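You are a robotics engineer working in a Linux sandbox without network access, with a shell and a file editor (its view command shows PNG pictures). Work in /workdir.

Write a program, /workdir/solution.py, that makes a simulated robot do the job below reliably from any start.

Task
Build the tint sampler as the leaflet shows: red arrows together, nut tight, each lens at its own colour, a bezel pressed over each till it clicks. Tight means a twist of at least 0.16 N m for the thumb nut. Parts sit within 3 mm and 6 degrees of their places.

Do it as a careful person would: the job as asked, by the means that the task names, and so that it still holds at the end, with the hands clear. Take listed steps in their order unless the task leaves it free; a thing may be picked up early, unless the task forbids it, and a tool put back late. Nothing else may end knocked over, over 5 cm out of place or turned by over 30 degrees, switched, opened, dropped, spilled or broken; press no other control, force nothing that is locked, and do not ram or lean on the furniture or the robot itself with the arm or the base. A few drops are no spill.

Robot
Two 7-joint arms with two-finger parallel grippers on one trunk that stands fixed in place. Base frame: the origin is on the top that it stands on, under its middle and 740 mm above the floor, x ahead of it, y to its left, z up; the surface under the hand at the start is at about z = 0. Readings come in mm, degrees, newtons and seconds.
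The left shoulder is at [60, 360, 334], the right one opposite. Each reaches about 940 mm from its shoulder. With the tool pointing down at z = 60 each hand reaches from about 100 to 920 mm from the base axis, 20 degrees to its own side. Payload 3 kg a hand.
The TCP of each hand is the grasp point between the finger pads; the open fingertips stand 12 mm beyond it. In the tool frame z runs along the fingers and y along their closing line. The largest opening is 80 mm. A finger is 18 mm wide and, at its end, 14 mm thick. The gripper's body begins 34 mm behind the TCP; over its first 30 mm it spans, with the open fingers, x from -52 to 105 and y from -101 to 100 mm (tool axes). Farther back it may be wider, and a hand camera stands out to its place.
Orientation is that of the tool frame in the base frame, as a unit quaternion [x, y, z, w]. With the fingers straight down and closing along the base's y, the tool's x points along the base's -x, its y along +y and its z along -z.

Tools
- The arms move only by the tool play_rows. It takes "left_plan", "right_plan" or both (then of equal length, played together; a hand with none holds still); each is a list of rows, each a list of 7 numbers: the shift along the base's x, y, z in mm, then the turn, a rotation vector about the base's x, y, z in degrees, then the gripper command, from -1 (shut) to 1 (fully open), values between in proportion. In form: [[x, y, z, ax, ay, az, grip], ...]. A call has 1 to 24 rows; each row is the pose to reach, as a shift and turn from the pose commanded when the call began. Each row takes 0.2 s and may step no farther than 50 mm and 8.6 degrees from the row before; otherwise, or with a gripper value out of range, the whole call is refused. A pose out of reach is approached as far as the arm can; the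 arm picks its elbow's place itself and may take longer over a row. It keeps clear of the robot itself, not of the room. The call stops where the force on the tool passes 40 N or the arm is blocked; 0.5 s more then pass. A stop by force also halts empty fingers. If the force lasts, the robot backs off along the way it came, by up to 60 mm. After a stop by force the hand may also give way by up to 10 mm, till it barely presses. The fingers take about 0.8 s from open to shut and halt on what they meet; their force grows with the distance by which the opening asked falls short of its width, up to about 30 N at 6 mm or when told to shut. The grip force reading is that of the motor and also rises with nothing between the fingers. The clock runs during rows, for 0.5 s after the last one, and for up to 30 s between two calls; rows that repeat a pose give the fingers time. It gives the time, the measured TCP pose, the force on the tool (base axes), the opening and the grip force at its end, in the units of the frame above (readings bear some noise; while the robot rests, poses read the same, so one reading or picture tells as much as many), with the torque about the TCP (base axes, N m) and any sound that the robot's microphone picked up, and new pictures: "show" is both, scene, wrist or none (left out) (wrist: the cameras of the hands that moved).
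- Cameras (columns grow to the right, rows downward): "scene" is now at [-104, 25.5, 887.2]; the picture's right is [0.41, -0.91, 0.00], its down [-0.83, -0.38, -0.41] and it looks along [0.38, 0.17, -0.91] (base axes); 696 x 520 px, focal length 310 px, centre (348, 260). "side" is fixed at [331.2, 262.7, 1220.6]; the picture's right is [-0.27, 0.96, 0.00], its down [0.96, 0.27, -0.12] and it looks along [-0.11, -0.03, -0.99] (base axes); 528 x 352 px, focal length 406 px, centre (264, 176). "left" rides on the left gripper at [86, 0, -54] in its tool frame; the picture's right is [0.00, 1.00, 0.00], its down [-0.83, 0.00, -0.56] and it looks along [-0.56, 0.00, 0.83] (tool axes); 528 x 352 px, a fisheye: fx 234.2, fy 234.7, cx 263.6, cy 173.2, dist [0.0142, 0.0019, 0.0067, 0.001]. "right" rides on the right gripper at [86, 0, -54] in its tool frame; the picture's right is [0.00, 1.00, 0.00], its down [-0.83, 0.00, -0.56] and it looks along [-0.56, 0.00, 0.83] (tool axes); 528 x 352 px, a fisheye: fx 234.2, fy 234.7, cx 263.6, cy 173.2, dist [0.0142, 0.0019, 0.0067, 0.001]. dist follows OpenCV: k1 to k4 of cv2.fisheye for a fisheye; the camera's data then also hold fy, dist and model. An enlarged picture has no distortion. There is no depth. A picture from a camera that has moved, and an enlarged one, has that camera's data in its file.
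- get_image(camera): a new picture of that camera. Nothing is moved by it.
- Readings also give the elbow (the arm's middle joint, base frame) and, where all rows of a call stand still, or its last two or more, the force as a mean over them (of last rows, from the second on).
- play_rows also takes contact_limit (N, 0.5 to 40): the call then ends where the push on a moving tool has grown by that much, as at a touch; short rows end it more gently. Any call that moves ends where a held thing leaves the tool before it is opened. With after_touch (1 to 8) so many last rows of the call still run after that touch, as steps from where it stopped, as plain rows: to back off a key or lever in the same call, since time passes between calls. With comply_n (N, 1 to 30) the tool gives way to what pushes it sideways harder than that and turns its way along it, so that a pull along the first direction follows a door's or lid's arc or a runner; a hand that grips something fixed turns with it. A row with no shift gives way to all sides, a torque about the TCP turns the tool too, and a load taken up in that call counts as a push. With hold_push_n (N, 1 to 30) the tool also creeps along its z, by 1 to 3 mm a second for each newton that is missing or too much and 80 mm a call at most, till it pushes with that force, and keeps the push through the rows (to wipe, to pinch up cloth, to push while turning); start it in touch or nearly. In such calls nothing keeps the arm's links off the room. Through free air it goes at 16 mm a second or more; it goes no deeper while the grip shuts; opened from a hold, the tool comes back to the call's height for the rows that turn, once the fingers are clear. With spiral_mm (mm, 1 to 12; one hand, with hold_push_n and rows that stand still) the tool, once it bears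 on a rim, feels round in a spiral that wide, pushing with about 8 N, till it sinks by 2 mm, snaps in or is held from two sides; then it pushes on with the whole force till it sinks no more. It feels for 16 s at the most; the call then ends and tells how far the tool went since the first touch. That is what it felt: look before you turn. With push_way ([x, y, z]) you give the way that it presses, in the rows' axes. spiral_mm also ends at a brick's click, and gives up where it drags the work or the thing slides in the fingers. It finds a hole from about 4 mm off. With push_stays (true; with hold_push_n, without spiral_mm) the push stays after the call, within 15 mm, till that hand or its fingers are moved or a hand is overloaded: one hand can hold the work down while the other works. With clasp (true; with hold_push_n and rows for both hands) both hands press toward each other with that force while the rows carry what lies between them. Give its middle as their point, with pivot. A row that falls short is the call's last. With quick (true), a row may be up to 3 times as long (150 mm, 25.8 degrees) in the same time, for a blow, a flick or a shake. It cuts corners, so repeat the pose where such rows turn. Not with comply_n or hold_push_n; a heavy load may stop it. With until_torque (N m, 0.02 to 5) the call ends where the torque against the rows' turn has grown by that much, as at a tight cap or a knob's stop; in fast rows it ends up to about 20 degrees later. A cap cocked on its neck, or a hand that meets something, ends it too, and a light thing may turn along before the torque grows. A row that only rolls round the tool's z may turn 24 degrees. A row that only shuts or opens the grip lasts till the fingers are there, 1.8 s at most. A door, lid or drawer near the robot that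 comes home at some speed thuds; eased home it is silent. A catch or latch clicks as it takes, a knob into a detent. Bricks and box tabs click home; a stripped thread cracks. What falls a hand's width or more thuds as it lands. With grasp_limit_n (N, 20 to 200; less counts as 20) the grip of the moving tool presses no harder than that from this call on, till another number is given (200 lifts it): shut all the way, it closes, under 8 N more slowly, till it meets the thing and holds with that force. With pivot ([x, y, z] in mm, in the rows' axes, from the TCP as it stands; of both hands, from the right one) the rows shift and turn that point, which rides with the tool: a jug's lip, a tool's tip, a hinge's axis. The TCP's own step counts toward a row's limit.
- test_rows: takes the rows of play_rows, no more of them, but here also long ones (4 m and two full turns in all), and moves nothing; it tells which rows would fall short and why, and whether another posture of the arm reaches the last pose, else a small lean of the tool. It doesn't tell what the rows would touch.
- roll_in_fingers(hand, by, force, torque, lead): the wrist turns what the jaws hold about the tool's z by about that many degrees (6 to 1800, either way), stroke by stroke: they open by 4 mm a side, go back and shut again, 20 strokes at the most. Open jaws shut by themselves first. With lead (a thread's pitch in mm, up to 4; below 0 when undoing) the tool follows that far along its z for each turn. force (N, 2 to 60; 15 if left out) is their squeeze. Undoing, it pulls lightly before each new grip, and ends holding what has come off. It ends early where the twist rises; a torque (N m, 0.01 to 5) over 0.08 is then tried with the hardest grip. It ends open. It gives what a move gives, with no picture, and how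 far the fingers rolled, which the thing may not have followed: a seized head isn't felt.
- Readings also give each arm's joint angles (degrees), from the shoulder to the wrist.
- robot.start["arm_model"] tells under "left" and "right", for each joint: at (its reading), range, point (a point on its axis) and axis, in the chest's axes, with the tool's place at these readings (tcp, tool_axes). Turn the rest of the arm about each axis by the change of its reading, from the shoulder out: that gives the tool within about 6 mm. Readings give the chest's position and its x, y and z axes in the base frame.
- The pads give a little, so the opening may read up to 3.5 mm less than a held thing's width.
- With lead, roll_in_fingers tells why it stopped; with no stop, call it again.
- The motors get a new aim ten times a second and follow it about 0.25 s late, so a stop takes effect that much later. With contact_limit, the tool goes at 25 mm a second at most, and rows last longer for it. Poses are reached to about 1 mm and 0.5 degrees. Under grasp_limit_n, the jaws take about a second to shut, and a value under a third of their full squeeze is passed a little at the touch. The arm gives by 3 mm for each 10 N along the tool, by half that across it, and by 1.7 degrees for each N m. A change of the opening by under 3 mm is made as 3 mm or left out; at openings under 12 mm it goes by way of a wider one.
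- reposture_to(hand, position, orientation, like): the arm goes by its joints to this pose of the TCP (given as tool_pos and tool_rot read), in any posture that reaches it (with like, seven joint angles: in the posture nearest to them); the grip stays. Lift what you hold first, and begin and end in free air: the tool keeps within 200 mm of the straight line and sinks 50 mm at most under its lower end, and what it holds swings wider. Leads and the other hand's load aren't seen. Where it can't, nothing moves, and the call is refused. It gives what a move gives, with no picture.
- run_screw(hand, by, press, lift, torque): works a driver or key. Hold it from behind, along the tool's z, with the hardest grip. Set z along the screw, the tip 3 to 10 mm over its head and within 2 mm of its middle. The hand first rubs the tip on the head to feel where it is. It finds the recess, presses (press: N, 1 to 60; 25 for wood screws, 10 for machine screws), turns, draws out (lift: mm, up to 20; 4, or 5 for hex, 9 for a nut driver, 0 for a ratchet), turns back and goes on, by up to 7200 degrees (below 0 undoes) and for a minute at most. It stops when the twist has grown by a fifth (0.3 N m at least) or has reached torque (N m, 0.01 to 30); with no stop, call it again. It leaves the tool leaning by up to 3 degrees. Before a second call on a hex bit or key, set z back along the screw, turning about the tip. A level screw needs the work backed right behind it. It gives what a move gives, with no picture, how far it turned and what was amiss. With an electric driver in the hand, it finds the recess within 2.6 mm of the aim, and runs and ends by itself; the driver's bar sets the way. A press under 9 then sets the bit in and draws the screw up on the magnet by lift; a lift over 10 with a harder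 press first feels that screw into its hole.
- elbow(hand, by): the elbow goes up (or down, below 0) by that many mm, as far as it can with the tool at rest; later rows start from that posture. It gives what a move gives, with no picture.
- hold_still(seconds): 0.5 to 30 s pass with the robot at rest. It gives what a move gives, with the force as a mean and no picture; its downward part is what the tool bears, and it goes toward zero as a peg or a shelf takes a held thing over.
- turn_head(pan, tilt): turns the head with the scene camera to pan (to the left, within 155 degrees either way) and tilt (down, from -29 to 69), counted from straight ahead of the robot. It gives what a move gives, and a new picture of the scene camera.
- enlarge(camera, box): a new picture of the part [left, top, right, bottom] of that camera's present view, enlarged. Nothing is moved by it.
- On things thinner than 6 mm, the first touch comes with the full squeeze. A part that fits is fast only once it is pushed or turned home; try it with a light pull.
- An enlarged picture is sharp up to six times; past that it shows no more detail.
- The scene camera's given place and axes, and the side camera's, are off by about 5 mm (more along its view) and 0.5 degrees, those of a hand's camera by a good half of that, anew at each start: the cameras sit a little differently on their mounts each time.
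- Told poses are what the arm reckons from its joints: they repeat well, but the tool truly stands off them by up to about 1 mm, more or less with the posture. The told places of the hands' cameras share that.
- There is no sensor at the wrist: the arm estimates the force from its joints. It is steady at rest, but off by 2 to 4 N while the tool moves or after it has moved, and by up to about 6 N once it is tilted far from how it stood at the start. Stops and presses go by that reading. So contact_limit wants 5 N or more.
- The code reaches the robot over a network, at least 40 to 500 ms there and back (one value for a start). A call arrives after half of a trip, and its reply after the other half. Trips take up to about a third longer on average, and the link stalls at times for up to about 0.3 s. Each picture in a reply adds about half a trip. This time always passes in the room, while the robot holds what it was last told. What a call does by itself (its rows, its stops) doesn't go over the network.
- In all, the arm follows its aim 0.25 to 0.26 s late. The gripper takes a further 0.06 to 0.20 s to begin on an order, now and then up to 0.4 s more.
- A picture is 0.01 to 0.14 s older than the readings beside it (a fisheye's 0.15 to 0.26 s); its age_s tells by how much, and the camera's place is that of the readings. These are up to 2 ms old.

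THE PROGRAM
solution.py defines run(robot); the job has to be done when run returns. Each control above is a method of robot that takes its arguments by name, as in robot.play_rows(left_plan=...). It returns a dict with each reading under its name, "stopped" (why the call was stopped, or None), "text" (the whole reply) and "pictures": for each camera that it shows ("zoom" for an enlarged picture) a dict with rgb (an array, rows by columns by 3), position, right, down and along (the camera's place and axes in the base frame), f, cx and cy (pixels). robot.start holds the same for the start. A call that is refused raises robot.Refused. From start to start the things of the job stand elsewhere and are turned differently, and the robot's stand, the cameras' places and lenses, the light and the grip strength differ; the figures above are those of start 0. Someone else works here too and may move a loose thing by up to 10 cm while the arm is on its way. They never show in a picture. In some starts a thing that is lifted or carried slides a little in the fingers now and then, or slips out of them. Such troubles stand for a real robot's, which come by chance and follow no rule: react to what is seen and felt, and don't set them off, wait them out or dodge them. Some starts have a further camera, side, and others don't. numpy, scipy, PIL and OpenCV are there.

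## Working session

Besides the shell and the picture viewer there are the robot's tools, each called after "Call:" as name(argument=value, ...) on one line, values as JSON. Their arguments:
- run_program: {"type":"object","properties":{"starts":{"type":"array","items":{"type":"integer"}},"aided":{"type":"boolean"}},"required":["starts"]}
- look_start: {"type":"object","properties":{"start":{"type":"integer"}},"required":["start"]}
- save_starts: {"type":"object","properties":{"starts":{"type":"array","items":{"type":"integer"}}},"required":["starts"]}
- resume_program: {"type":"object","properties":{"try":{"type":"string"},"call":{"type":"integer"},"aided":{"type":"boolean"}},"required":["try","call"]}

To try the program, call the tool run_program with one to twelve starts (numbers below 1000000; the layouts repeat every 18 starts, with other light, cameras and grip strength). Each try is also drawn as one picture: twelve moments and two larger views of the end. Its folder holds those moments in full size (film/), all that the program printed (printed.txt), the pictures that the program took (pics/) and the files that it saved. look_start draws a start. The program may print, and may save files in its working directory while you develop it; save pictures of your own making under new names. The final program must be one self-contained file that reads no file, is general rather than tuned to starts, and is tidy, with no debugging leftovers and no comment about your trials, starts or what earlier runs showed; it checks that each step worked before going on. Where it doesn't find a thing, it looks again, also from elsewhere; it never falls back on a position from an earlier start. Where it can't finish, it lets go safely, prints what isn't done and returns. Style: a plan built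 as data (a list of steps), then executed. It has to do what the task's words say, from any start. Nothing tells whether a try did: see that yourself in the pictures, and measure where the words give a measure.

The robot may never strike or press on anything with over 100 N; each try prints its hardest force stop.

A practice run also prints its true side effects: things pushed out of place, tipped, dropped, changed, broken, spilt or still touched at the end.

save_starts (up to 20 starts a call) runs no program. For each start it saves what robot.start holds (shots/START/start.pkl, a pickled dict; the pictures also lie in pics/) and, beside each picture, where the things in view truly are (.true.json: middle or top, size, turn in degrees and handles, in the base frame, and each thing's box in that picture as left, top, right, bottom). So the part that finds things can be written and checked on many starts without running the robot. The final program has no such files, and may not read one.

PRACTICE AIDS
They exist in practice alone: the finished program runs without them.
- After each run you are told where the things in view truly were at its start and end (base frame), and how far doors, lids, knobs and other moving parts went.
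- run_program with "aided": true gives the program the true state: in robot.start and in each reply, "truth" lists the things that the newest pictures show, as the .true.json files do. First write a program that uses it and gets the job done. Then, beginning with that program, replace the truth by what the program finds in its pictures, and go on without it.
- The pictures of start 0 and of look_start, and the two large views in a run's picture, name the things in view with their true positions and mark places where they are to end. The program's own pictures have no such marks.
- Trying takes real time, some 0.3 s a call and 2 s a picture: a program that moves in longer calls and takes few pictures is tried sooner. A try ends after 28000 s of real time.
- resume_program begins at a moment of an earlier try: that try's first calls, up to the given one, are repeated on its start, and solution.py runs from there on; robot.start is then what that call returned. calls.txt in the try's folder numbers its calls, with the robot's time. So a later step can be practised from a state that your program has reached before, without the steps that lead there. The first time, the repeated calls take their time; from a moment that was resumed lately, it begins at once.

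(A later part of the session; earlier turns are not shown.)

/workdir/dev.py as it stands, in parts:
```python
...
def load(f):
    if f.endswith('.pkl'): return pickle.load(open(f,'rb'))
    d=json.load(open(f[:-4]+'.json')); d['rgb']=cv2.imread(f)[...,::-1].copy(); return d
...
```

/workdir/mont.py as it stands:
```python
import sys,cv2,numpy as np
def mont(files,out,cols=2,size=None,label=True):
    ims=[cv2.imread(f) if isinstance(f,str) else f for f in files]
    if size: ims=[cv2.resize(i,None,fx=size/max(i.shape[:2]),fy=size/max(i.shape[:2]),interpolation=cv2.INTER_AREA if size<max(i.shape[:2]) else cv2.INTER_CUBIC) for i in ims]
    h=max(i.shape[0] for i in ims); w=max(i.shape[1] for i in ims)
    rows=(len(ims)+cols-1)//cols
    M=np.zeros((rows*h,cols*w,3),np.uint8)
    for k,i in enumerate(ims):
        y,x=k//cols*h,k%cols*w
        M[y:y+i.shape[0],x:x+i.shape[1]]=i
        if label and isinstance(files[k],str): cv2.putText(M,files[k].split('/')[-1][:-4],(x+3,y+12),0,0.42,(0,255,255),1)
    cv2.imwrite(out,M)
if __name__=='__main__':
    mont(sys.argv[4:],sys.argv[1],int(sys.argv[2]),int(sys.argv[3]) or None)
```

```bash
cd /workdir; ls; ls src runs shots | head -80; cat src/a_head.py src/b_view.py
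```

```text
__pycache__
dev.py
m1.pkl
m1.py
m10.py
m11.py
m12.py
m13.py
m2.py
m3.py
m4.py
m5.py
m6.py
m7.py
m8.py
m9.py
meas.py
mont.py
pics
runs
shots
solution.py
src
start0
v
xcommon.py
xl.py
runs:
002_start2
003_start2
003_start9
004_start2
005_start2
006_start2
007_start2
008_start2
009_start2
010_start2
011_start2
012_start2
013_start2
014_start2
015_start2
016_start2

shots:
0
1
10
11
12
13
14
15
16
17
2
3
4
5
6
7
8
9

src:
a_head.py
b_view.py
c_parts.py
e_arm.py
"""Builds the tint sampler: wheel on the foot, thumb nut tight, eight lenses, eight bezels.

Lengths are in mm and angles in degrees, in the base frame unless a name says otherwise.
"""
from collections import namedtuple

import cv2
import numpy as np
from scipy.ndimage import gaussian_filter1d, map_coordinates, maximum_filter
from scipy.optimize import linear_sum_assignment
from scipy.spatial.transform import Rotation

# ---------------------------------------------------------------- poses

UP = np.array([0.0, 0.0, 1.0])


def turn(vector):
    """The rotation matrix of a rotation vector."""
    return Rotation.from_rotvec(np.array(vector, float), degrees=True).as_matrix()


def turn_of(matrix):
    return Rotation.from_matrix(matrix).as_rotvec(degrees=True)


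def heading(degrees):
    """Level unit vectors at these angles from the x axis."""
    a = np.radians(degrees)
    return np.stack([np.cos(a), np.sin(a), np.zeros_like(a)], -1)


def bearing(vector):
    return np.degrees(np.arctan2(vector[..., 1], vector[..., 0]))


def wrap(degrees):
    return (degrees + 180.0) % 360.0 - 180.0


def apart(a, b):
    """The level distance between points."""
    return np.linalg.norm((np.asarray(a) - b)[..., :2], axis=-1)


class Pose:
    """A frame: its origin p and its axes as the columns of R."""

    def __init__(self, p, R=np.eye(3)):
        self.p, self.R = np.array(p, float), np.array(R, float)

    def __matmul__(self, other):
        return Pose(self(other.p), self.R @ other.R)

    def __call__(self, points):
        return np.asarray(points, float) @ self.R.T + self.p

    def inverse(self):
        return Pose(-self.p @ self.R, self.R.T)

    def shifted(self, by):
        return Pose(self.p + by, self.R)

    def turned(self, by, about=None):
        about = self.p if about is None else about
        return Pose(about + turn(by) @ (self.p - about), turn(by) @ self.R)

    @property
    def yaw(self):
        return float(bearing(self.R[:, 0]))

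    @property
    def tilt(self):
        return float(np.degrees(np.arccos(min(1.0, abs(self.R[2, 2])))))


def level(p, yaw=0.0):
    return Pose(p, turn(yaw * UP))


def pointing_down(p, yaw):
    """The tool with its fingers down and its camera looking along the heading yaw."""
    return Pose(p, turn(yaw * UP) @ np.diag([-1.0, 1.0, -1.0]))


def unit(vectors):
    return vectors / (np.linalg.norm(vectors, axis=-1, keepdims=True) + 1e-12)


def dot(a, b):
    return (a * b).sum(-1, keepdims=True)


def grid(xs, ys, zs):
    return np.array([[x, y, z] for x in xs for y in ys for z in zs], float)


# ---------------------------------------------------------------- pictures

Outline = namedtuple("Outline", "points tangents")
Fit = namedtuple("Fit", "pose support")


def circle(x, y, z, radius, step=2.0):
    angles = np.linspace(0, 360, int(np.clip(2 * np.pi * radius / step, 24, 180)), endpoint=False)
    return Outline([x, y, z] + radius * heading(angles), heading(angles + 90))


def line(start, end, count=20):
    return Outline(np.linspace(start, end, count), np.tile(unit(np.subtract(end, start)), (count, 1)))


def joined(outlines):
    return Outline(*(np.vstack(arrays) for arrays in zip(*outlines)))


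def in_sight(outline, eye, tubes):
    """The part of an outline that upright tubes (x, y, inner and outer radius, foot, top) don't hide."""
    points = outline.points
    slope = (eye - points)[:, :2] / (eye - points)[:, 2:]
    seen = np.ones(len(points), bool)
    for x, y, inner, outer, foot, top in tubes:
        start = points[:, :2] - [x, y]
        low, high = np.maximum(foot - points[:, 2], 0.3), top - points[:, 2]
        nearest = np.clip(-(start * slope).sum(1) / ((slope ** 2).sum(1) + 1e-9), low, high)
        radii = [np.linalg.norm(start + slope * rise[:, None], axis=1) for rise in (low, high, nearest)]
        seen &= (high < low) | (np.max(radii, 0) < inner) | (np.min(radii, 0) > outer)
    return Outline(points[seen], outline.tangents[seen])


def thin_edges(rgb, blur):
    """Edges one pixel wide, as complex numbers of doubled angle whose size nears 1 on a clear edge."""
    smooth = cv2.GaussianBlur(rgb, (0, 0), blur)
    slope = (cv2.Sobel(smooth, cv2.CV_32F, 1, 0) + 1j * cv2.Sobel(smooth, cv2.CV_32F, 0, 1)) * blur / 8
    doubled = (slope ** 2).sum(2)
    gradient = 100 * np.sqrt(doubled)
    ridge = cv2.Canny(gradient.real.astype(np.int16), gradient.imag.astype(np.int16), 50, 70, L2gradient=True) > 0
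    return ridge * doubled / (np.abs(doubled) + (0.04 * (smooth.mean(2) + 16)) ** 2)


def widened(edges, width):
    """Thin edges spread out to this many pixels."""
    real, imaginary = (cv2.GaussianBlur(part.astype(np.float32), (0, 0), width) for part in (edges.real, edges.imag))
    field = (real + 1j * imaginary) * width * np.sqrt(2 * np.pi)
    return field / np.maximum(1, np.abs(field))


def told_camera(picture):
    axes = np.column_stack([picture["right"], picture["down"], picture["along"]])
    return Pose(picture["position"], Rotation.from_matrix(axes).as_matrix())


class View:
    """A picture with its camera, and a mask of the pixels that are worth looking at."""

    def __init__(self, picture, camera):
        self.rgb = np.asarray(picture["rgb"], np.float32)
        self.camera = camera
        self.focal = np.array([picture["f"], picture.get("fy", picture["f"])])
        self.centre = np.array([picture["cx"], picture["cy"]])
        self.fisheye = picture.get("dist")
        self.size = np.array(self.rgb.shape[1::-1])
        self.open = np.ones(self.rgb.shape[:2], np.uint8)
        if self.fisheye is not None:
            rows, columns = np.indices(self.open.shape)
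            self.open[np.hypot(columns - self.centre[0], rows - self.centre[1]) > 1.08 * self.focal[0]] = 0

    def project(self, points):
        local = (np.asarray(points, float) - self.camera.p) @ self.camera.R
        if self.fisheye is None:
            return local[..., :2] / np.maximum(local[..., 2:], 1.0) * self.focal + self.centre
        off = np.linalg.norm(local[..., :2], axis=-1, keepdims=True) + 1e-9
        angle = np.arctan2(off, local[..., 2:])
        bent = angle * np.polyval([*self.fisheye[::-1], 1.0], angle ** 2)
        return local[..., :2] / off * bent * self.focal + self.centre

    def scale(self, points):
        """Pixels for each mm at these points."""
        return self.focal[0] / np.linalg.norm(np.asarray(points) - self.camera.p, axis=-1)

    def hide(self, points):
        """Masks the convex body with these corners."""
        hull = cv2.convexHull(np.clip(self.project(points), -8000, 8000).astype(np.int32))
        cv2.fillConvexPoly(self.open, hull, 0)

    def shows(self, pixels):
        inside = ((pixels > 3) & (pixels < self.size - 3)).all(-1)
        at = np.clip(pixels, 0, self.size - 1).astype(int)
        return inside & (self.open[at[..., 1], at[..., 0]] > 0)

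    def sample(self, pixels):
        at = [pixels[..., 1] - 0.5, pixels[..., 0] - 0.5]
        return np.stack([map_coordinates(self.rgb[..., k], at, order=1, mode="nearest") for k in range(3)], -1)

    def colours(self, points):
        """The colours at those of the points that are in the picture."""
        pixels = self.project(points)
        return self.sample(pixels[self.shows(pixels)])

    def trace(self, outline, pose):
        """An outline in the picture: its pixels and their normals."""
        pixels = self.project(pose(outline.points))
        along = unit(self.project(pose(outline.points + 0.1 * outline.tangents)) - pixels)
        return pixels, along[:, ::-1] * [1, -1]

    def edges(self, pixels, normals, reach):
        """The clearest edge within reach (pixels) across each point: its pixel and its contrast."""
        steps = np.arange(-np.ceil(reach.max()) - 3, np.ceil(reach.max()) + 3.1, 0.5)
        across = pixels[:, None] + steps[:, None] * normals[:, None]
        along = normals[:, None, ::-1] * [1, -1]
        profiles = np.mean([self.sample(across + k * along) for k in (-2.4, -1.2, 0, 1.2, 2.4)], 0)
        slope = np.linalg.norm(gaussian_filter1d(profiles, 2.0, axis=1, order=1, mode="nearest"), axis=2)
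        before, here, after = slope[:, :-2], slope[:, 1:-1], slope[:, 2:]
        off = steps[1:-1] / reach[:, None]
        merit = here * (here >= before) * (here > after) * (np.abs(off) <= 1) * (1 - 0.6 * off ** 2)
        rows, best = np.arange(len(pixels)), merit.argmax(1)
        before, here, after = before[rows, best], here[rows, best], after[rows, best]
        shift = steps[1:-1][best] + 0.25 * (before - after) / np.minimum(before - 2 * here + after, -1e-9)
        found = merit[rows, best] > 0
        return pixels + (shift * found)[:, None] * normals, found * here / (profiles[rows, best + 1].mean(1) + 16)

    def refine(self, outline, guess, spread, change):
        """Moves a pose, from a first change of the guess, till its outline lies on the picture's edges."""
        def moved(change):
            return guess @ Pose(change[:3], turn(change[3:]))

        stiffness = np.diag(1 / np.square(spread))
        for reach in (0.8, 0.6, 0.4):
            pixels, normals = self.trace(outline, moved(change))
            width = np.maximum(reach * self.scale(moved(change)(outline.points)), 1.5)
            seen = self.shows(pixels + normals * width[:, None]) & self.shows(pixels - normals * width[:, None])
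            if seen.sum() < 20:
                return Fit(guess, 0.0)
            points, normals, width = outline.points[seen], normals[seen], width[seen]
            edges, contrast = self.edges(pixels[seen], normals, width)
            trust = np.clip((contrast - 0.006) / 0.02, 0, 1)

            def misses(change):
                return ((self.project(moved(change)(points)) - edges) * normals).sum(1)

            slopes = np.column_stack([(misses(change + 0.01 * e) - misses(change)) / 0.01 for e in np.eye(6)])
            for _ in range(4):
                miss = misses(change)
                weight = 0.25 * trust / (1 + (miss / (0.5 * width)) ** 2) ** 2
                change = change - np.linalg.solve(slopes.T @ (slopes * weight[:, None]) + stiffness,
                                                  slopes.T @ (miss * weight) + stiffness @ change)
        return Fit(moved(change), float(np.mean((trust > 0.2) & (np.abs(misses(change)) < 0.6 * width))))

    def locate(self, shape, guess, spread):
        """Fits a shape to the picture; the support is the share of its visible outline that lies on edges.

        spread holds the expected errors of the guess: three shifts and three turns in its own axes.
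        """
        outline = in_sight(shape.outline, guess.inverse()(self.camera.p), shape.tubes)
        pixels, normals = self.trace(outline, guess)
        seen = np.flatnonzero(self.shows(pixels))
        if len(seen) < 20:
            return Fit(guess, 0.0)
        seen = seen[::1 + len(seen) // 200]
        facing = (normals[seen, 0] - 1j * normals[seen, 1]) ** 2
        scale = np.median(self.scale(guess(outline.points[seen])))
        edges = thin_edges(self.rgb, np.clip(0.35 * scale, 1.0, 1.8)) * self.open
        lever = np.repeat([1.0, np.degrees(1 / shape.radius)], 3)
        random = np.random.default_rng(0)
        changes = random.normal(size=(2400, 6)) * spread
        for tolerance in (1.2, 0.6, 0.3):
            turns = guess.R @ turn(changes[:, 3:])
            pixels = self.project(outline.points[seen] @ turns.transpose(0, 2, 1) + guess(changes[:, None, :3]))
            at = np.clip(pixels, 0, self.size - 1).astype(int)
            field = widened(edges, max(0.8, tolerance * scale))
            scores = (field[at[..., 1], at[..., 0]] * facing).real.mean(1) - 0.004 * ((changes / spread) ** 2).sum(1)
            best = changes[np.argsort(-scores)[:40]]
            jitter = np.minimum(0.5 * np.asarray(spread), 0.6 * tolerance * lever)
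            changes = np.repeat(best, 20, 0) + random.normal(size=(800, 6)) * jitter
        return max((self.refine(outline, guess, spread, change) for change in best[:12:4]), key=lambda fit: fit.support)
```

```bash
cd /workdir; cat src/c_parts.py src/e_arm.py; cat xcommon.py; cat dev.py; cat solution.py
```

```text
# ---------------------------------------------------------------- the parts
# Each part's frame stands in the middle of its underside; the x axis points at the red arrow.

FOOT_RADIUS, FOOT_TOP, STUD_TOP, PITCH = 125.7, 22.0, 58.0, 1.25
WHEEL_RADIUS, PLATE, WINDOW, RIM_TOP, HUB_RADIUS, HUB_TOP = 112.8, 4.0, 17.57, 7.5, 16.5, 24.0
RIM_RADIUS = 22.9
NUT_RADIUS, NUT_HEIGHT = 14.9, 15.0
LENS_RADIUS, LENS_EDGE, PEG_TOP = 20.0, 4.5, 20.0
BEZEL_RADIUS, BEZEL_HOLE, BEZEL_WALL, BEZEL_TOP = 26.5, 17.4, 8.25, 9.0
POCKET_ANGLES = 22.5 + 45.0 * np.arange(8)
POCKETS = 80.0 * heading(POCKET_ANGLES) + PLATE * UP
DOTS = 32.0 * heading(POCKET_ANGLES) + PLATE * UP

Shape = namedtuple("Shape", "outline tubes radius height")


def wheel_shape(covered=(), nut=False):
    """The wheel, with bezels on the covered pockets."""
    edges = [circle(*dot, 7.68) for dot in DOTS] + [circle(0, 0, z, WHEEL_RADIUS, 4.0) for z in (0.0, PLATE)]
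    tubes = [(0, 0, -1, HUB_RADIUS, PLATE, HUB_TOP + NUT_HEIGHT * nut), (0, 0, 104, WHEEL_RADIUS, 0.0, PLATE)]
    for index, (x, y, _) in enumerate(POCKETS):
        if index in covered:
            tubes.append((x, y, -1, BEZEL_RADIUS, PLATE, PLATE + BEZEL_WALL))
            edges += [circle(x, y, PLATE + BEZEL_WALL, BEZEL_RADIUS), circle(x, y, PLATE + BEZEL_TOP, BEZEL_HOLE)]
        else:
            tubes += [(x, y, WINDOW, RIM_RADIUS, 0.0, PLATE), (x, y, 20.5, RIM_RADIUS, PLATE, RIM_TOP)]
            edges += [circle(x, y, z, WINDOW) for z in (0.0, PLATE)] + [circle(x, y, RIM_TOP, RIM_RADIUS, 3.0)]
    return Shape(joined(edges), tubes, WHEEL_RADIUS, PLATE)


def foot_shape():
    edges = [circle(0, 0, z, FOOT_RADIUS, 4.0) for z in (0.0, FOOT_TOP)]
    return Shape(joined(edges), [(0, 0, -1, FOOT_RADIUS, 0.0, FOOT_TOP)], FOOT_RADIUS, FOOT_TOP)


def ring_shape(radius, wall, hole=None, top=None, lip=None):
    edges = [circle(0, 0, z, radius, 1.0) for z in (0.0, wall)]
    edges += [circle(0, 0, z, hole, 1.0) for z in (top, lip) if z is not None]
    return Shape(joined(edges), [(0, 0, hole or -1, radius, 0.0, wall)], radius, wall)


SHAPES = {
    "foot": foot_shape(),
    "wheel": wheel_shape(),
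    "nut": ring_shape(NUT_RADIUS, NUT_HEIGHT, 4.3, NUT_HEIGHT),
    "lens": ring_shape(LENS_RADIUS, LENS_EDGE),
    "bezel": ring_shape(BEZEL_RADIUS, BEZEL_WALL, BEZEL_HOLE, BEZEL_TOP, 5.7),
}


def visible(shape, pose, view):
    return in_sight(shape.outline, pose.inverse()(view.camera.p), shape.tubes)


def envelope(pose, radius, height):
    """Points round the foot and the top of a cylinder."""
    ring = radius * heading(np.arange(0, 360, 30))
    return pose(np.vstack([ring, ring + height * UP]))


# ---------------------------------------------------------------- the arms

TIP = 11.5  # from the grasp point to the fingertips
FULL_OPENING = 80.0
ROW_SHIFT, ROW_TURN, ROW_ROLL, ROWS = 40.0, 8.0, 23.0, 24
SWINGS = np.arange(-165.0, 166.0, 15.0)


def spin(axis, degrees):
    """Rotation matrices about one axis by each of the angles."""
    cross = np.cross(np.eye(3), axis)
    a = np.radians(degrees)[:, None, None]
    return np.eye(3) + np.sin(a) * cross + (1 - np.cos(a)) * (cross @ cross)


def angle_between(a, b):
    return np.arccos(np.clip(unit(a) @ unit(b), -1, 1))


class Chain:
    """An arm's kinematics, for many postures at once.

    The wrist sits to one side of the tool's axis. Its swing round that axis, which is 0 with the wrist
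    between the tool and the shoulder, picks one of the postures that reach a pose.
    """

    def __init__(self, model, chest):
        self.zero, self.range = np.array(model["at"]), np.array(model["range"])
        self.points = chest(model["point"])
        self.axes = unit(np.array(model["axis"]) @ chest.R.T)
        self.tool = chest @ Pose(model["tcp"], Rotation.from_matrix(np.transpose(model["tool_axes"])).as_matrix())
        self.shoulder, _, upper_end, elbow, wrist = self.points[:5]
        down = self.tool.R[:, 2]
        self.drop = (self.tool.p - wrist) @ down
        aside = self.tool.p - wrist - self.drop * down
        self.offset = np.linalg.norm(aside)
        self.bones = np.linalg.norm([elbow - self.shoulder, wrist - elbow], axis=1)
        hinge = np.cross(upper_end - self.shoulder, elbow - upper_end)
        senses = np.array([UP, hinge, upper_end - self.shoulder, hinge, wrist - elbow, np.cross(aside, down), down])
        self.directions = np.vstack([self.axes * np.sign(dot(self.axes, senses)), self.tool.R[:, 0]])
        self.bends = angle_between(self.directions[2], elbow - self.shoulder), \
            angle_between(self.directions[4], wrist - elbow)

    def forward(self, postures):
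        """The joints' points and directions, and the tool's place and axes."""
        R, p = np.tile(np.eye(3), (len(postures), 1, 1)), np.zeros((len(postures), 3))
        points, directions = [], []
        for point, axis, direction, change in zip(self.points, self.axes, self.directions, (postures - self.zero).T):
            points.append(R @ point + p)
            directions.append(R @ direction)
            R = R @ spin(axis, change)
            p = points[-1] - R @ point
        return np.stack(points, 1), np.stack(directions, 1), R @ self.tool.p + p, R @ self.tool.R

    def solve(self, places, yaws, swings):
        """The postures that point the tool down at these places; NaN where there is none."""
        places, yaws, swings = np.broadcast_arrays(np.atleast_2d(places), np.c_[yaws], np.c_[swings])
        outward = heading(bearing(places - self.shoulder) + swings[:, 0])
        across = np.cross(UP, outward)
        span = places + self.drop * UP - self.offset * outward - self.shoulder
        length, along = np.linalg.norm(span, axis=1, keepdims=True), unit(span)
        upper, lower = self.bones
        with np.errstate(invalid="ignore", divide="ignore"):
            rise = np.arccos((upper ** 2 + length ** 2 - lower ** 2) / (2 * upper * length)) + self.bends[0]
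            fall = np.arccos((lower ** 2 + length ** 2 - upper ** 2) / (2 * lower * length)) + self.bends[1]
            side = unit(across - dot(across, along) * along)
            lean = dot(along, across) / np.tan(fall) / dot(side, across)
            top = np.cross(along, side)
            elbow = lean * side + np.sqrt(1 - lean ** 2) * top * np.sign(top[:, 2:])
        upper_arm, hinge = np.cos(rise) * along + np.sin(rise) * elbow, np.cross(elbow, along)
        pitch = unit(np.cross(UP, upper_arm))
        wanted = [pitch * np.sign(dot(pitch, hinge)), upper_arm, hinge, np.cos(fall) * along - np.sin(fall) * elbow,
                  across, -UP, -heading(yaws[:, 0])]
        R, changes = np.tile(np.eye(3), (len(places), 1, 1)), []
        for axis, direction, want in zip(self.axes, self.directions[1:], wanted):
            have = R @ direction
            changes.append(np.degrees(np.arctan2(dot(R @ axis, np.cross(have, want)), dot(have, want)))[:, 0])
            R = R @ spin(axis, changes[-1])
        middle = self.range.mean(1)
        return middle + wrap(self.zero + np.transpose(changes) - middle)

    def slack(self, postures):
        """How far each joint is from its nearer end."""
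        return np.nan_to_num(np.minimum(postures - self.range[:, 0], self.range[:, 1] - postures), nan=-90.0)


import sys; sys.path.insert(0,'/workdir')
from dev import *
def snap(name,view,*outs,**k):
    cv2.imwrite(name+'.png',show(view,*outs,**k)); pickle.dump(view.__dict__,open(name+'.pkl','wb'))
def lv(f):
    v=View.__new__(View); v.__dict__=pickle.load(open(f,'rb')); return v
def go(h,goal):
    q=h.posture; seeds=np.tile(q,(3,1)); seeds[:,6]=[-150,-45,60]
    Q,ok=h.chain.solve(np.tile(goal.p,(3,1)),np.tile(goal.R,(3,1,1)),seeds)
    k=np.argmax(ok*1000+h.chain.slack(Q)[:,6]); t=h.link.readings['time_s']
    r=h.repose(goal,Q[k]); st(h,'go dt=%.1f dq=%.0f likeerr=%.0f'%(r['time_s']-t,np.abs(q-Q[k]).max(),np.abs(h.posture-Q[k]).max()),r)
def st(h,tag,r=None):
    extra={k:v for k,v in (r or {}).items() if not k.startswith(('left_','right_','chest','head','left joints','right joints')) and k not in('text','pictures','time_s','truth') and v is not None}
    print(tag,'t',h.link.readings['time_s'],'at',h.pose.p,'e',h.pose.p-h.aim.p,'F',h.reading('wrist_force'),'Tz',h.reading('wrist_torque')[2],'w',h.width,extra or '')
def pf(tag,f): print(tag,f.pose.p,'yaw %.2f'%f.pose.yaw,'tilt',f.pose.R[:2,2]*57.3,'sup %.2f'%f.support)
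def fitp(view,shape,guess,spread,slide=0,reaches=(2,1,.6,.4),name=None):
    o=visible(shape,guess,view); start=view.slide(o,guess,slide,1.) if slide else guess
    o=visible(shape,start,view)
    f=view.fit(o,start,spread,reaches)
    if name: pf(name,f); snap(name,view,f.pose(o.points),mask=True)
    return f
def resumed(robot,start):
    s=pickle.load(open(f'/workdir/shots/{start}/start.pkl','rb')); now=robot.start
    class R:
        def __getattr__(self,n): return getattr(robot,n)
    r=R(); r.start=s; link=Link(r); L=Hand(link,'left'); R_=Hand(link,'right')
    link('hold_still',seconds=.5)
    for h in(L,R_): h.lose_aim(); h.opening=h.width if h.reading('grip_force')<10 else 0
    return link,L,R_
def st(h,tag,r=None):
    r=r or {}; extra={k:v for k,v in r.items() if not k.startswith(('left','right','chest','head','stopped','stops so')) and k not in('text','pictures','time_s','truth') and v is not None}
    print(tag,'t',h.link.readings['time_s'],'at',h.pose.p,'e',h.pose.p-h.aim.p,'F',h.reading('wrist_force'),'Tz',h.reading('wrist_torque')[2],'w',h.width,extra or '',(r.get('stopped') or '')[:75])
def canon(h,goal):
    b=bearing(goal.p-h.chain.shoulder)
    seeds=np.tile(np.array([0,0,0,120,0,60,0.]),(6,1)); seeds[:,0]=[b,b,b,-b,-b,-b]; seeds[:,6]=[-150,-45,60]*2
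    Q,ok=h.chain.solve(np.tile(goal.p,(6,1)),np.tile(goal.R,(6,1,1)),seeds)
    k=np.argmax(ok*1000+np.minimum(h.chain.slack(Q)[:,6],30)-np.abs(Q[:,2])); return Q[k]
def go(h,goal):
    try: h.repose(goal,canon(h,goal))
    except Exception as e: print('REFUSED',e,h.posture,canon(h,goal)); r=h.move(goal); print(r['text'][:300])
def capture(h,kind,k,held,W,z0,z1,offs,modes):
    Rm=h.aim.R; done=[]
    for mode in modes:
        out=[]
        for off in offs:
            P=W(POCKETS[k]); h.move(Pose(P+36*UP-Rm@held.p,Rm),rest=2)
            v=h.look(np.vstack([envelope(level(P),50,5),envelope(h.pose@held,30,9)]))
            f=fitp(v,SHAPES[kind],v.tool@held,[1.5,1.5,.7,1,1,.1]); held=v.tool.inverse()@f.pose; v.hide(envelope(f.pose,SHAPES[kind].radius+1,9))
            W=fitp(v,wheel_shape([],True),W,[1.5,1.5,.7,.1,.1,1]).pose; P=W(POCKETS[k])
            t=P+Rm@[*off,0]; at=lambda z: Pose(t+z*UP-Rm@held.p,Rm)
            h.move(at(z0+2),12)
            n=24; rows=[]
            for i in range(n):
                s=i/(n-1); env=min(1,(1-s)*3,i/2); z=z0+(z1-z0)*min(1,s*1.6)
                rows.append(at(z).shifted(mode[0]*env*heading(60.*i)).turned(UP*mode[1]*env*np.sin(i*np.pi/2.5)))
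            h.play(rows); e=(h.pose(held.p)-P)@Rm*[1,1,-1]
            out.append(f'{off}:({e[0]:.1f},{e[1]:.1f},{e[2]:.1f}|{h.reading("wrist_force")[2]:.0f}N,y{W.yaw:.1f})')
            h.move(at(8),4)
        print(mode,' '.join(out),'held',held.p,'%.1f'%held.tilt,W.p)
import pickle, json, glob, os
from mont import mont
for _f in sorted(glob.glob('/workdir/src/[a-y]_*.py')): exec(compile(open(_f).read(),_f,'exec'))
def load(f):
    if f.endswith('.pkl'): return pickle.load(open(f,'rb'))
    d=json.load(open(f[:-4]+'.json')); d['rgb']=cv2.imread(f)[...,::-1].copy(); return d
def show(view,*outs,k=1,gam=.7,mask=False):
    im=((view.rgb[...,::-1]/255.)**gam*255).astype(np.uint8)
    if mask: im[view.open==0]//=2
    im=cv2.resize(im,None,fx=k,fy=k,interpolation=cv2.INTER_CUBIC)
    for P,col in zip(outs,[(0,255,255),(255,255,0),(0,0,255),(255,0,255)]*9):
        for u in view.project(P):
            if np.all(np.abs(u)<5000): cv2.circle(im,tuple(np.round((u*k-.5)*16).astype(int)),8,col,-1,cv2.LINE_AA,4)
    return im
np.set_printoptions(precision=2,suppress=True,linewidth=160)
exec(open('/workdir/xcommon.py').read())
def run(robot):
    link,L,R=resumed(robot,2)
    W=level([340,180,22],179); P=W(POCKETS[3])
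    for h,t in((L,'p'),(R,'q')):
        go(h,pointing_down([380,180,130],0)); h.open_to(80); h.move(pointing_down([380,180,110],0),rest=2)
        print('cal',h.calibrate(),h.mount.p)
        for z in (200,85):
          for i,yaw in enumerate((0,90,180,270)):
            go(h,pointing_down(P+UP*(z+20),yaw)); h.move(pointing_down(P+UP*(z-15),yaw),rest=2)
            v=h.look(envelope(W,113,5)); fitp(v,wheel_shape([],True),W,[3,3,3,.5,.5,1],0,(3,2,1,.6,.4),name=f'{t}{z}_{i}'); m=v.tool.inverse()@v.told; print('      told',m.p,turn_of(m.R@h.mount.R.T))
            h.move(pointing_down(P+UP*(z+20),yaw))
        if h is L: L.move(L.aim.shifted(UP*150)); go(L,pointing_down([150,720,330],70))
```

View /workdir/start0/pics/000_scene.png

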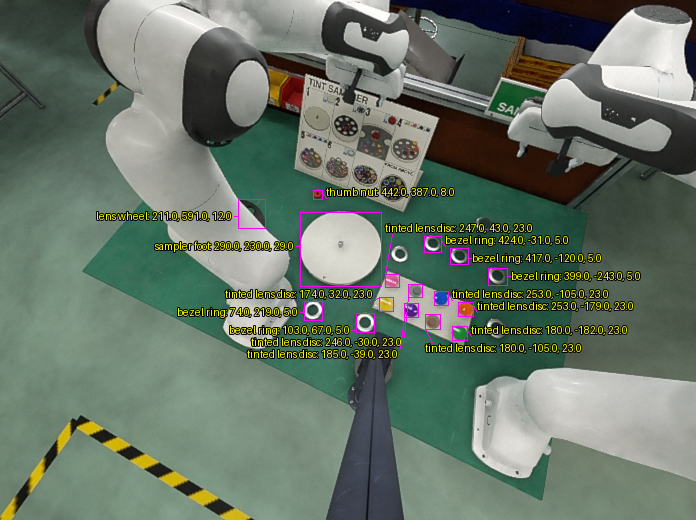

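```bash
cd /workdir; ls shots/0 shots/0/pics; python3 -c "
import pickle,json
s=pickle.load(open('shots/0/start.pkl','rb'))
for k,v in s.items():
    if k=='pictures':
        for n,p in v.items(): print(n,{a:(b if a!='rgb' else b.shape) for a,b in p.items()})
    elif k=='text': pass
    else: print(k,v)
print(open('shots/0/pics/'+[f for f in __import__('os').listdir('shots/0/pics') if 'true' in f and 'scene' in f][0]).read()[:1500])
"; python3 -c "
import pickle
for i in range(18):
    s=pickle.load(open(f'/workdir/shots/{i}/start.pkl','rb')); print(i,list(s['pictures']),s['head pan, tilt'],s['left_tool_pos'],s['right_tool_pos'],s['pictures']['scene']['position'],s['pictures']['scene']['f'])
"
```

```text
shots/0:
pics
start.pkl

shots/0/pics:
000_left.json
000_left.png
000_left.true.json
000_right.json
000_right.png
000_right.true.json
000_scene.json
000_scene.png
000_scene.true.json
000_side.json
000_side.png
000_side.true.json
stopped None
time_s 0.0
left_tool_pos [594.9, 295.6, 302.9]
left_tool_rot [-0.001, 1.0, 0.0, -0.001]
left_wrist_force [0.0, 0.0, 0.0]
left_wrist_torque [0.0, 0.0, 0.0]
left_width 80.0
left_grip_force 0.1
left_joint angles [4.2, 0.3, 2.6, 122.7, 0.0, 57.1, 6.9]
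left_elbow [143.0, 350.0, 650.0]
right_tool_pos [522.9, -169.4, 350.5]
right_tool_rot [-0.001, 1.0, -0.001, 0.0]
right_wrist_force [0.0, 0.0, 0.0]
right_wrist_torque [0.0, 0.0, 0.0]
right_width 80.0
right_grip_force 0.0
right_joint angles [17.4, -8.8, 4.8, 125.9, 0.8, 63.0, 21.7]
right_elbow [89.0, -344.1, 659.0]
chest position [-0.0, -0.2, 334.0]
chest axes [[1.0, 0.0, 0.0], [0.0, 1.0, 0.0], [0.0, 0.0, 1.0]]
head pan, tilt [24.5, 65.5]
scene {'position': array([-104. ,   25.5,  887.2]), 'right': array([ 0.4139, -0.9103,  0.    ]), 'down': array([-0.8284, -0.3766, -0.4147]), 'along': array([ 0.3775,  0.1716, -0.91  ]), 'f': 310.2, 'cx': 348.0, 'cy': 260.0, 'age_s': 0.132, 'rgb': (520, 696, 3)}
right {'position': array([ 435.9, -170.6,  404.5]), 'right': array([-4.e-04,  1.e+00, -6.e-04]), 'down': array([8.280e-01, 6.000e-04, 5.607e-01]), 'along': array([ 5.607e-01, -3.000e-04, -8.280e-01]), 'f': 234.2, 'cx': 263.6, 'cy': 173.2, 'fy': 234.7, 'dist': array([0.0142, 0.0019, 0.0067, 0.001 ]), 'model': 'fisheye', 'age_s': 0.241, 'rgb': (352, 528, 3)}
left {'position': array([507.9, 294.9, 357. ]), 'right': array([-6.e-04,  1.e+00, -6.e-04]), 'down': array([8.281e-01, 8.000e-04, 5.605e-01]), 'along': array([ 5.605e-01, -1.000e-04, -8.281e-01]), 'f': 234.2, 'cx': 263.6, 'cy': 173.2, 'fy': 234.7, 'dist': array([0.0142, 0.0019, 0.0067, 0.001 ]), 'model': 'fisheye', 'age_s': 0.229, 'rgb': (352, 528, 3)}
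side {'position': array([ 331.2,  262.7, 1220.6]), 'right': array([-0.268 ,  0.9634,  0.    ]), 'down': array([ 0.9567,  0.2661, -0.1183]), 'along': array([-0.114 , -0.0317, -0.993 ]), 'f': 406.2, 'cx': 264.0, 'cy': 176.0, 'age_s': 0.131, 'rgb': (352, 528, 3)}
arm_model {'left': {'at': [4.24, 0.25, 2.61, 122.68, 0.04, 57.15, 6.91], 'range': [[-164.0, 164.0], [-99.0, 99.0], [-164.0, 164.0], [6.0, 174.0], [-164.0, 164.0], [-33.0, 179.0], [-209.0, 119.0]], 'point': [[60.0, 360.0, 0.0], [60.0, 360.0, 0.0], [61.4, 359.9, 316.0], [143.3, 350.0, 315.7], [507.8, 306.2, 176.2], [507.8, 306.2, 176.2], [595.0, 295.7, 69.0]], 'axis': [[0.0, 0.0, -1.0], [0.074, 0.9973, 0.0], [-0.0044, 0.0003, -1.0], [0.1194, 0.9929, -0.0002], [-0.8333, 0.1003, 0.5436], [0.119, 0.9929, -0.0008], [0.0014, 0.0007, 1.0]], 'slides': [False, False, False, False, False, False, False], 'tcp': [594.9, 295.6, -31.0], 'tool_axes': [[-1.0, -0.0014, 0.0014], [-0.0014, 1.0, -0.0007], [-0.0014, -0.0007, -1.0]]}, 'right': {'at': [17.37, -8.83, 4.82, 125.85, 0.79, 63.0, 21.71], 'range': [[-164.0, 164.0], [-99.0, 99.0], [-164.0, 164.0], [6.0, 174.0], [-164.0, 164.0], [-33.0, 179.0], [-209.0, 119.0]], 'point': [[60.0, -360.0, 0.0], [60.0, -360.0, 0.0], [13.7, -374.5, 312.3], [89.2, -343.6, 324.9], [441.2, -201.8, 223.7], [441.2, -201.8, 223.7], [522.9, -169.3, 116.6]], 'axis': [[0.0, 0.0, 1.0], [-0.2986, 0.9544, 0.0], [-0.1464, -0.0458, 0.9882], [-0.3767, 0.9262, -0.0129], [0.8271, 0.3301, -0.4548], [-0.371, 0.9286, -0.0006], [-0.0006, -0.0009, -1.0]], 'slides': [False, False, False, False, False, False, False], 'tcp': [522.8, -169.4, 16.6], 'tool_axes': [[-1.0, -0.0011, 0.0006], [-0.0011, 1.0, -0.0009], [-0.0006, -0.0009, -1.0]]}}
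{"time_s": 0.0, "things": [{"name": "sampler foot", "centre": [290.0, 230.0, 29.0], "size": [252.0, 252.0, 57.0], "yaw": -90.0, "tilt": 0, "foot_top_z": [0.0, 57.0], "box": [300, 212, 381, 286]}, {"name": "lens wheel", "centre": [211.0, 591.0, 12.0], "size": [226.0, 226.0, 24.0], "yaw": 141.0, "tilt": 0, "foot_top_z": [0.0, 24.0], "box": [238, 199, 265, 228]}, {"name": "tinted lens disc", "centre": [246.0, -30.0, 23.0], "size": [40.0, 40.0, 6.0], "yaw": -88.0, "tilt": 0, "foot_top_z": [20.0, 26.0], "box": [408, 284, 422, 297]}, {"name": "tinted lens disc", "centre": [180.0, -105.0, 23.0], "size": [40.0, 40.0, 6.0], "yaw": -90.0, "tilt": 0, "foot_top_z": [20.0, 26.0], "box": [425, 314, 440, 329]}, {"name": "tinted lens disc", "centre": [253.0, -179.0, 23.0], "size": [40.0, 40.0, 6.0], "yaw": -91.0, "tilt": 0, "foot_top_z": [20.0, 26.0], "box": [458, 302, 473, 316]}, {"name": "tinted lens disc", "centre": [174.0, 32.0, 23.0], "size": [40.0, 40.0, 6.0], "yaw": -85.0, "tilt": 0, "foot_top_z": [20.0, 26.0], "box": [379, 297, 393, 311]}, {"name": "tinted lens disc", "centre": [180.0, -182.0, 23.0], "size": [40.0, 40.0, 6.0], "yaw": -93.0, "tilt": 0, "foot_top_z": [20.0, 26.0], "box": [452, 326, 467, 340]}, {"name": "tinted lens disc", "centre": [253.0, -105.0, 23.0], "size": [40.0, 40.0, 6.0], "yaw": -90.0, "tilt": 0, "foot_top_z": [20.0, 26.0], "box": [434, 291, 448, 305]}, {"name": "tinted lens disc", "centre": [185.0, -39.0, 23.0], "size": [40.0, 40.0, 6.0], "yaw": -85.0, "tilt"
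0 ['scene', 'right', 'left', 'side'] [24.5, 65.5] [594.9, 295.6, 302.9] [522.9, -169.4, 350.5] [-104.    25.5  887.2] 310.2
1 ['scene', 'right', 'left', 'side'] [15.0, 66.5] [532.1, 206.9, 349.2] [597.5, -285.5, 313.2] [-101.8   15.6  886.2] 270.8
2 ['scene', 'right', 'left', 'side'] [12.6, 64.7] [656.4, 204.1, 267.9] [583.1, -217.4, 325.5] [-98.9  13.6 888.2] 337.5
3 ['scene', 'right', 'left', 'side'] [20.2, 66.0] [499.8, 295.9, 339.9] [492.9, -210.8, 314.5] [-102.9   21.1  886.7] 326.0
4 ['scene', 'right', 'left', 'side'] [21.1, 65.0] [623.3, 231.3, 299.9] [563.6, -200.3, 335.7] [-102.    22.4  887.8] 310.4
5 ['scene', 'right', 'left', 'side'] [20.8, 65.6] [647.9, 258.5, 331.4] [640.6, -183.9, 349.6] [-102.6   21.7  887.2] 270.8
6 ['scene', 'right', 'left', 'side'] [8.9, 62.7] [550.0, 139.9, 300.6] [578.0, -283.1, 289.3] [-95.7  10.  890.4] 262.1
7 ['scene', 'right', 'left', 'side'] [23.7, 67.1] [563.4, 249.9, 319.5] [532.5, -181.5, 259.4] [-105.6   23.9  885.5] 299.3
8 ['scene', 'right', 'left', 'side'] [40.1, 63.7] [618.4, 327.3, 311.4] [528.9, -178.1, 256.2] [-111.2   41.1  889.2] 283.3
9 ['scene', 'right', 'left', 'side'] [-42.7, 63.5] [586.5, -116.8, 253.8] [68.7, -779.9, 328.7] [-112.9  -43.5  889.5] 283.2
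10 ['scene', 'right', 'left', 'side'] [32.4, 64.4] [465.8, 271.2, 348.5] [548.6, -140.4, 257.3] [-106.9   33.7  888.4] 300.3
11 ['scene', 'right', 'left', 'side'] [16.9, 68.2] [633.3, 242.2, 350.5] [563.3, -405.3, 265.2] [-104.5   16.9  884.4] 357.9
12 ['scene', 'right', 'left', 'side'] [21.1, 63.5] [614.0, 78.6, 278.8] [511.4, -366.2, 314.8] [-100.3   23.1  889.3] 303.3
13 ['scene', 'right', 'left', 'side'] [7.3, 65.7] [623.7, -12.2, 270.7] [449.3, -370.2, 277.8] [-99.3   7.7 887. ] 332.8
14 ['scene', 'right', 'left', 'side'] [13.8, 67.9] [548.8, 89.2, 318.9] [501.1, -289.6, 305.0] [-103.3   14.   884.7] 340.3
15 ['scene', 'right', 'left', 'side'] [23.3, 65.1] [486.8, 276.1, 287.4] [474.2, -209.9, 343.7] [-103.    24.6  887.6] 287.5
16 ['scene', 'right', 'left', 'side'] [14.9, 66.4] [519.2, 199.2, 340.4] [584.7, -273.2, 255.2] [-101.7   15.5  886.2] 282.1
17 ['scene', 'right', 'left', 'side'] [20.2, 67.8] [618.0, 82.8, 266.7] [500.7, -292.6, 251.8] [-105.1   20.2  884.8] 273.0
```

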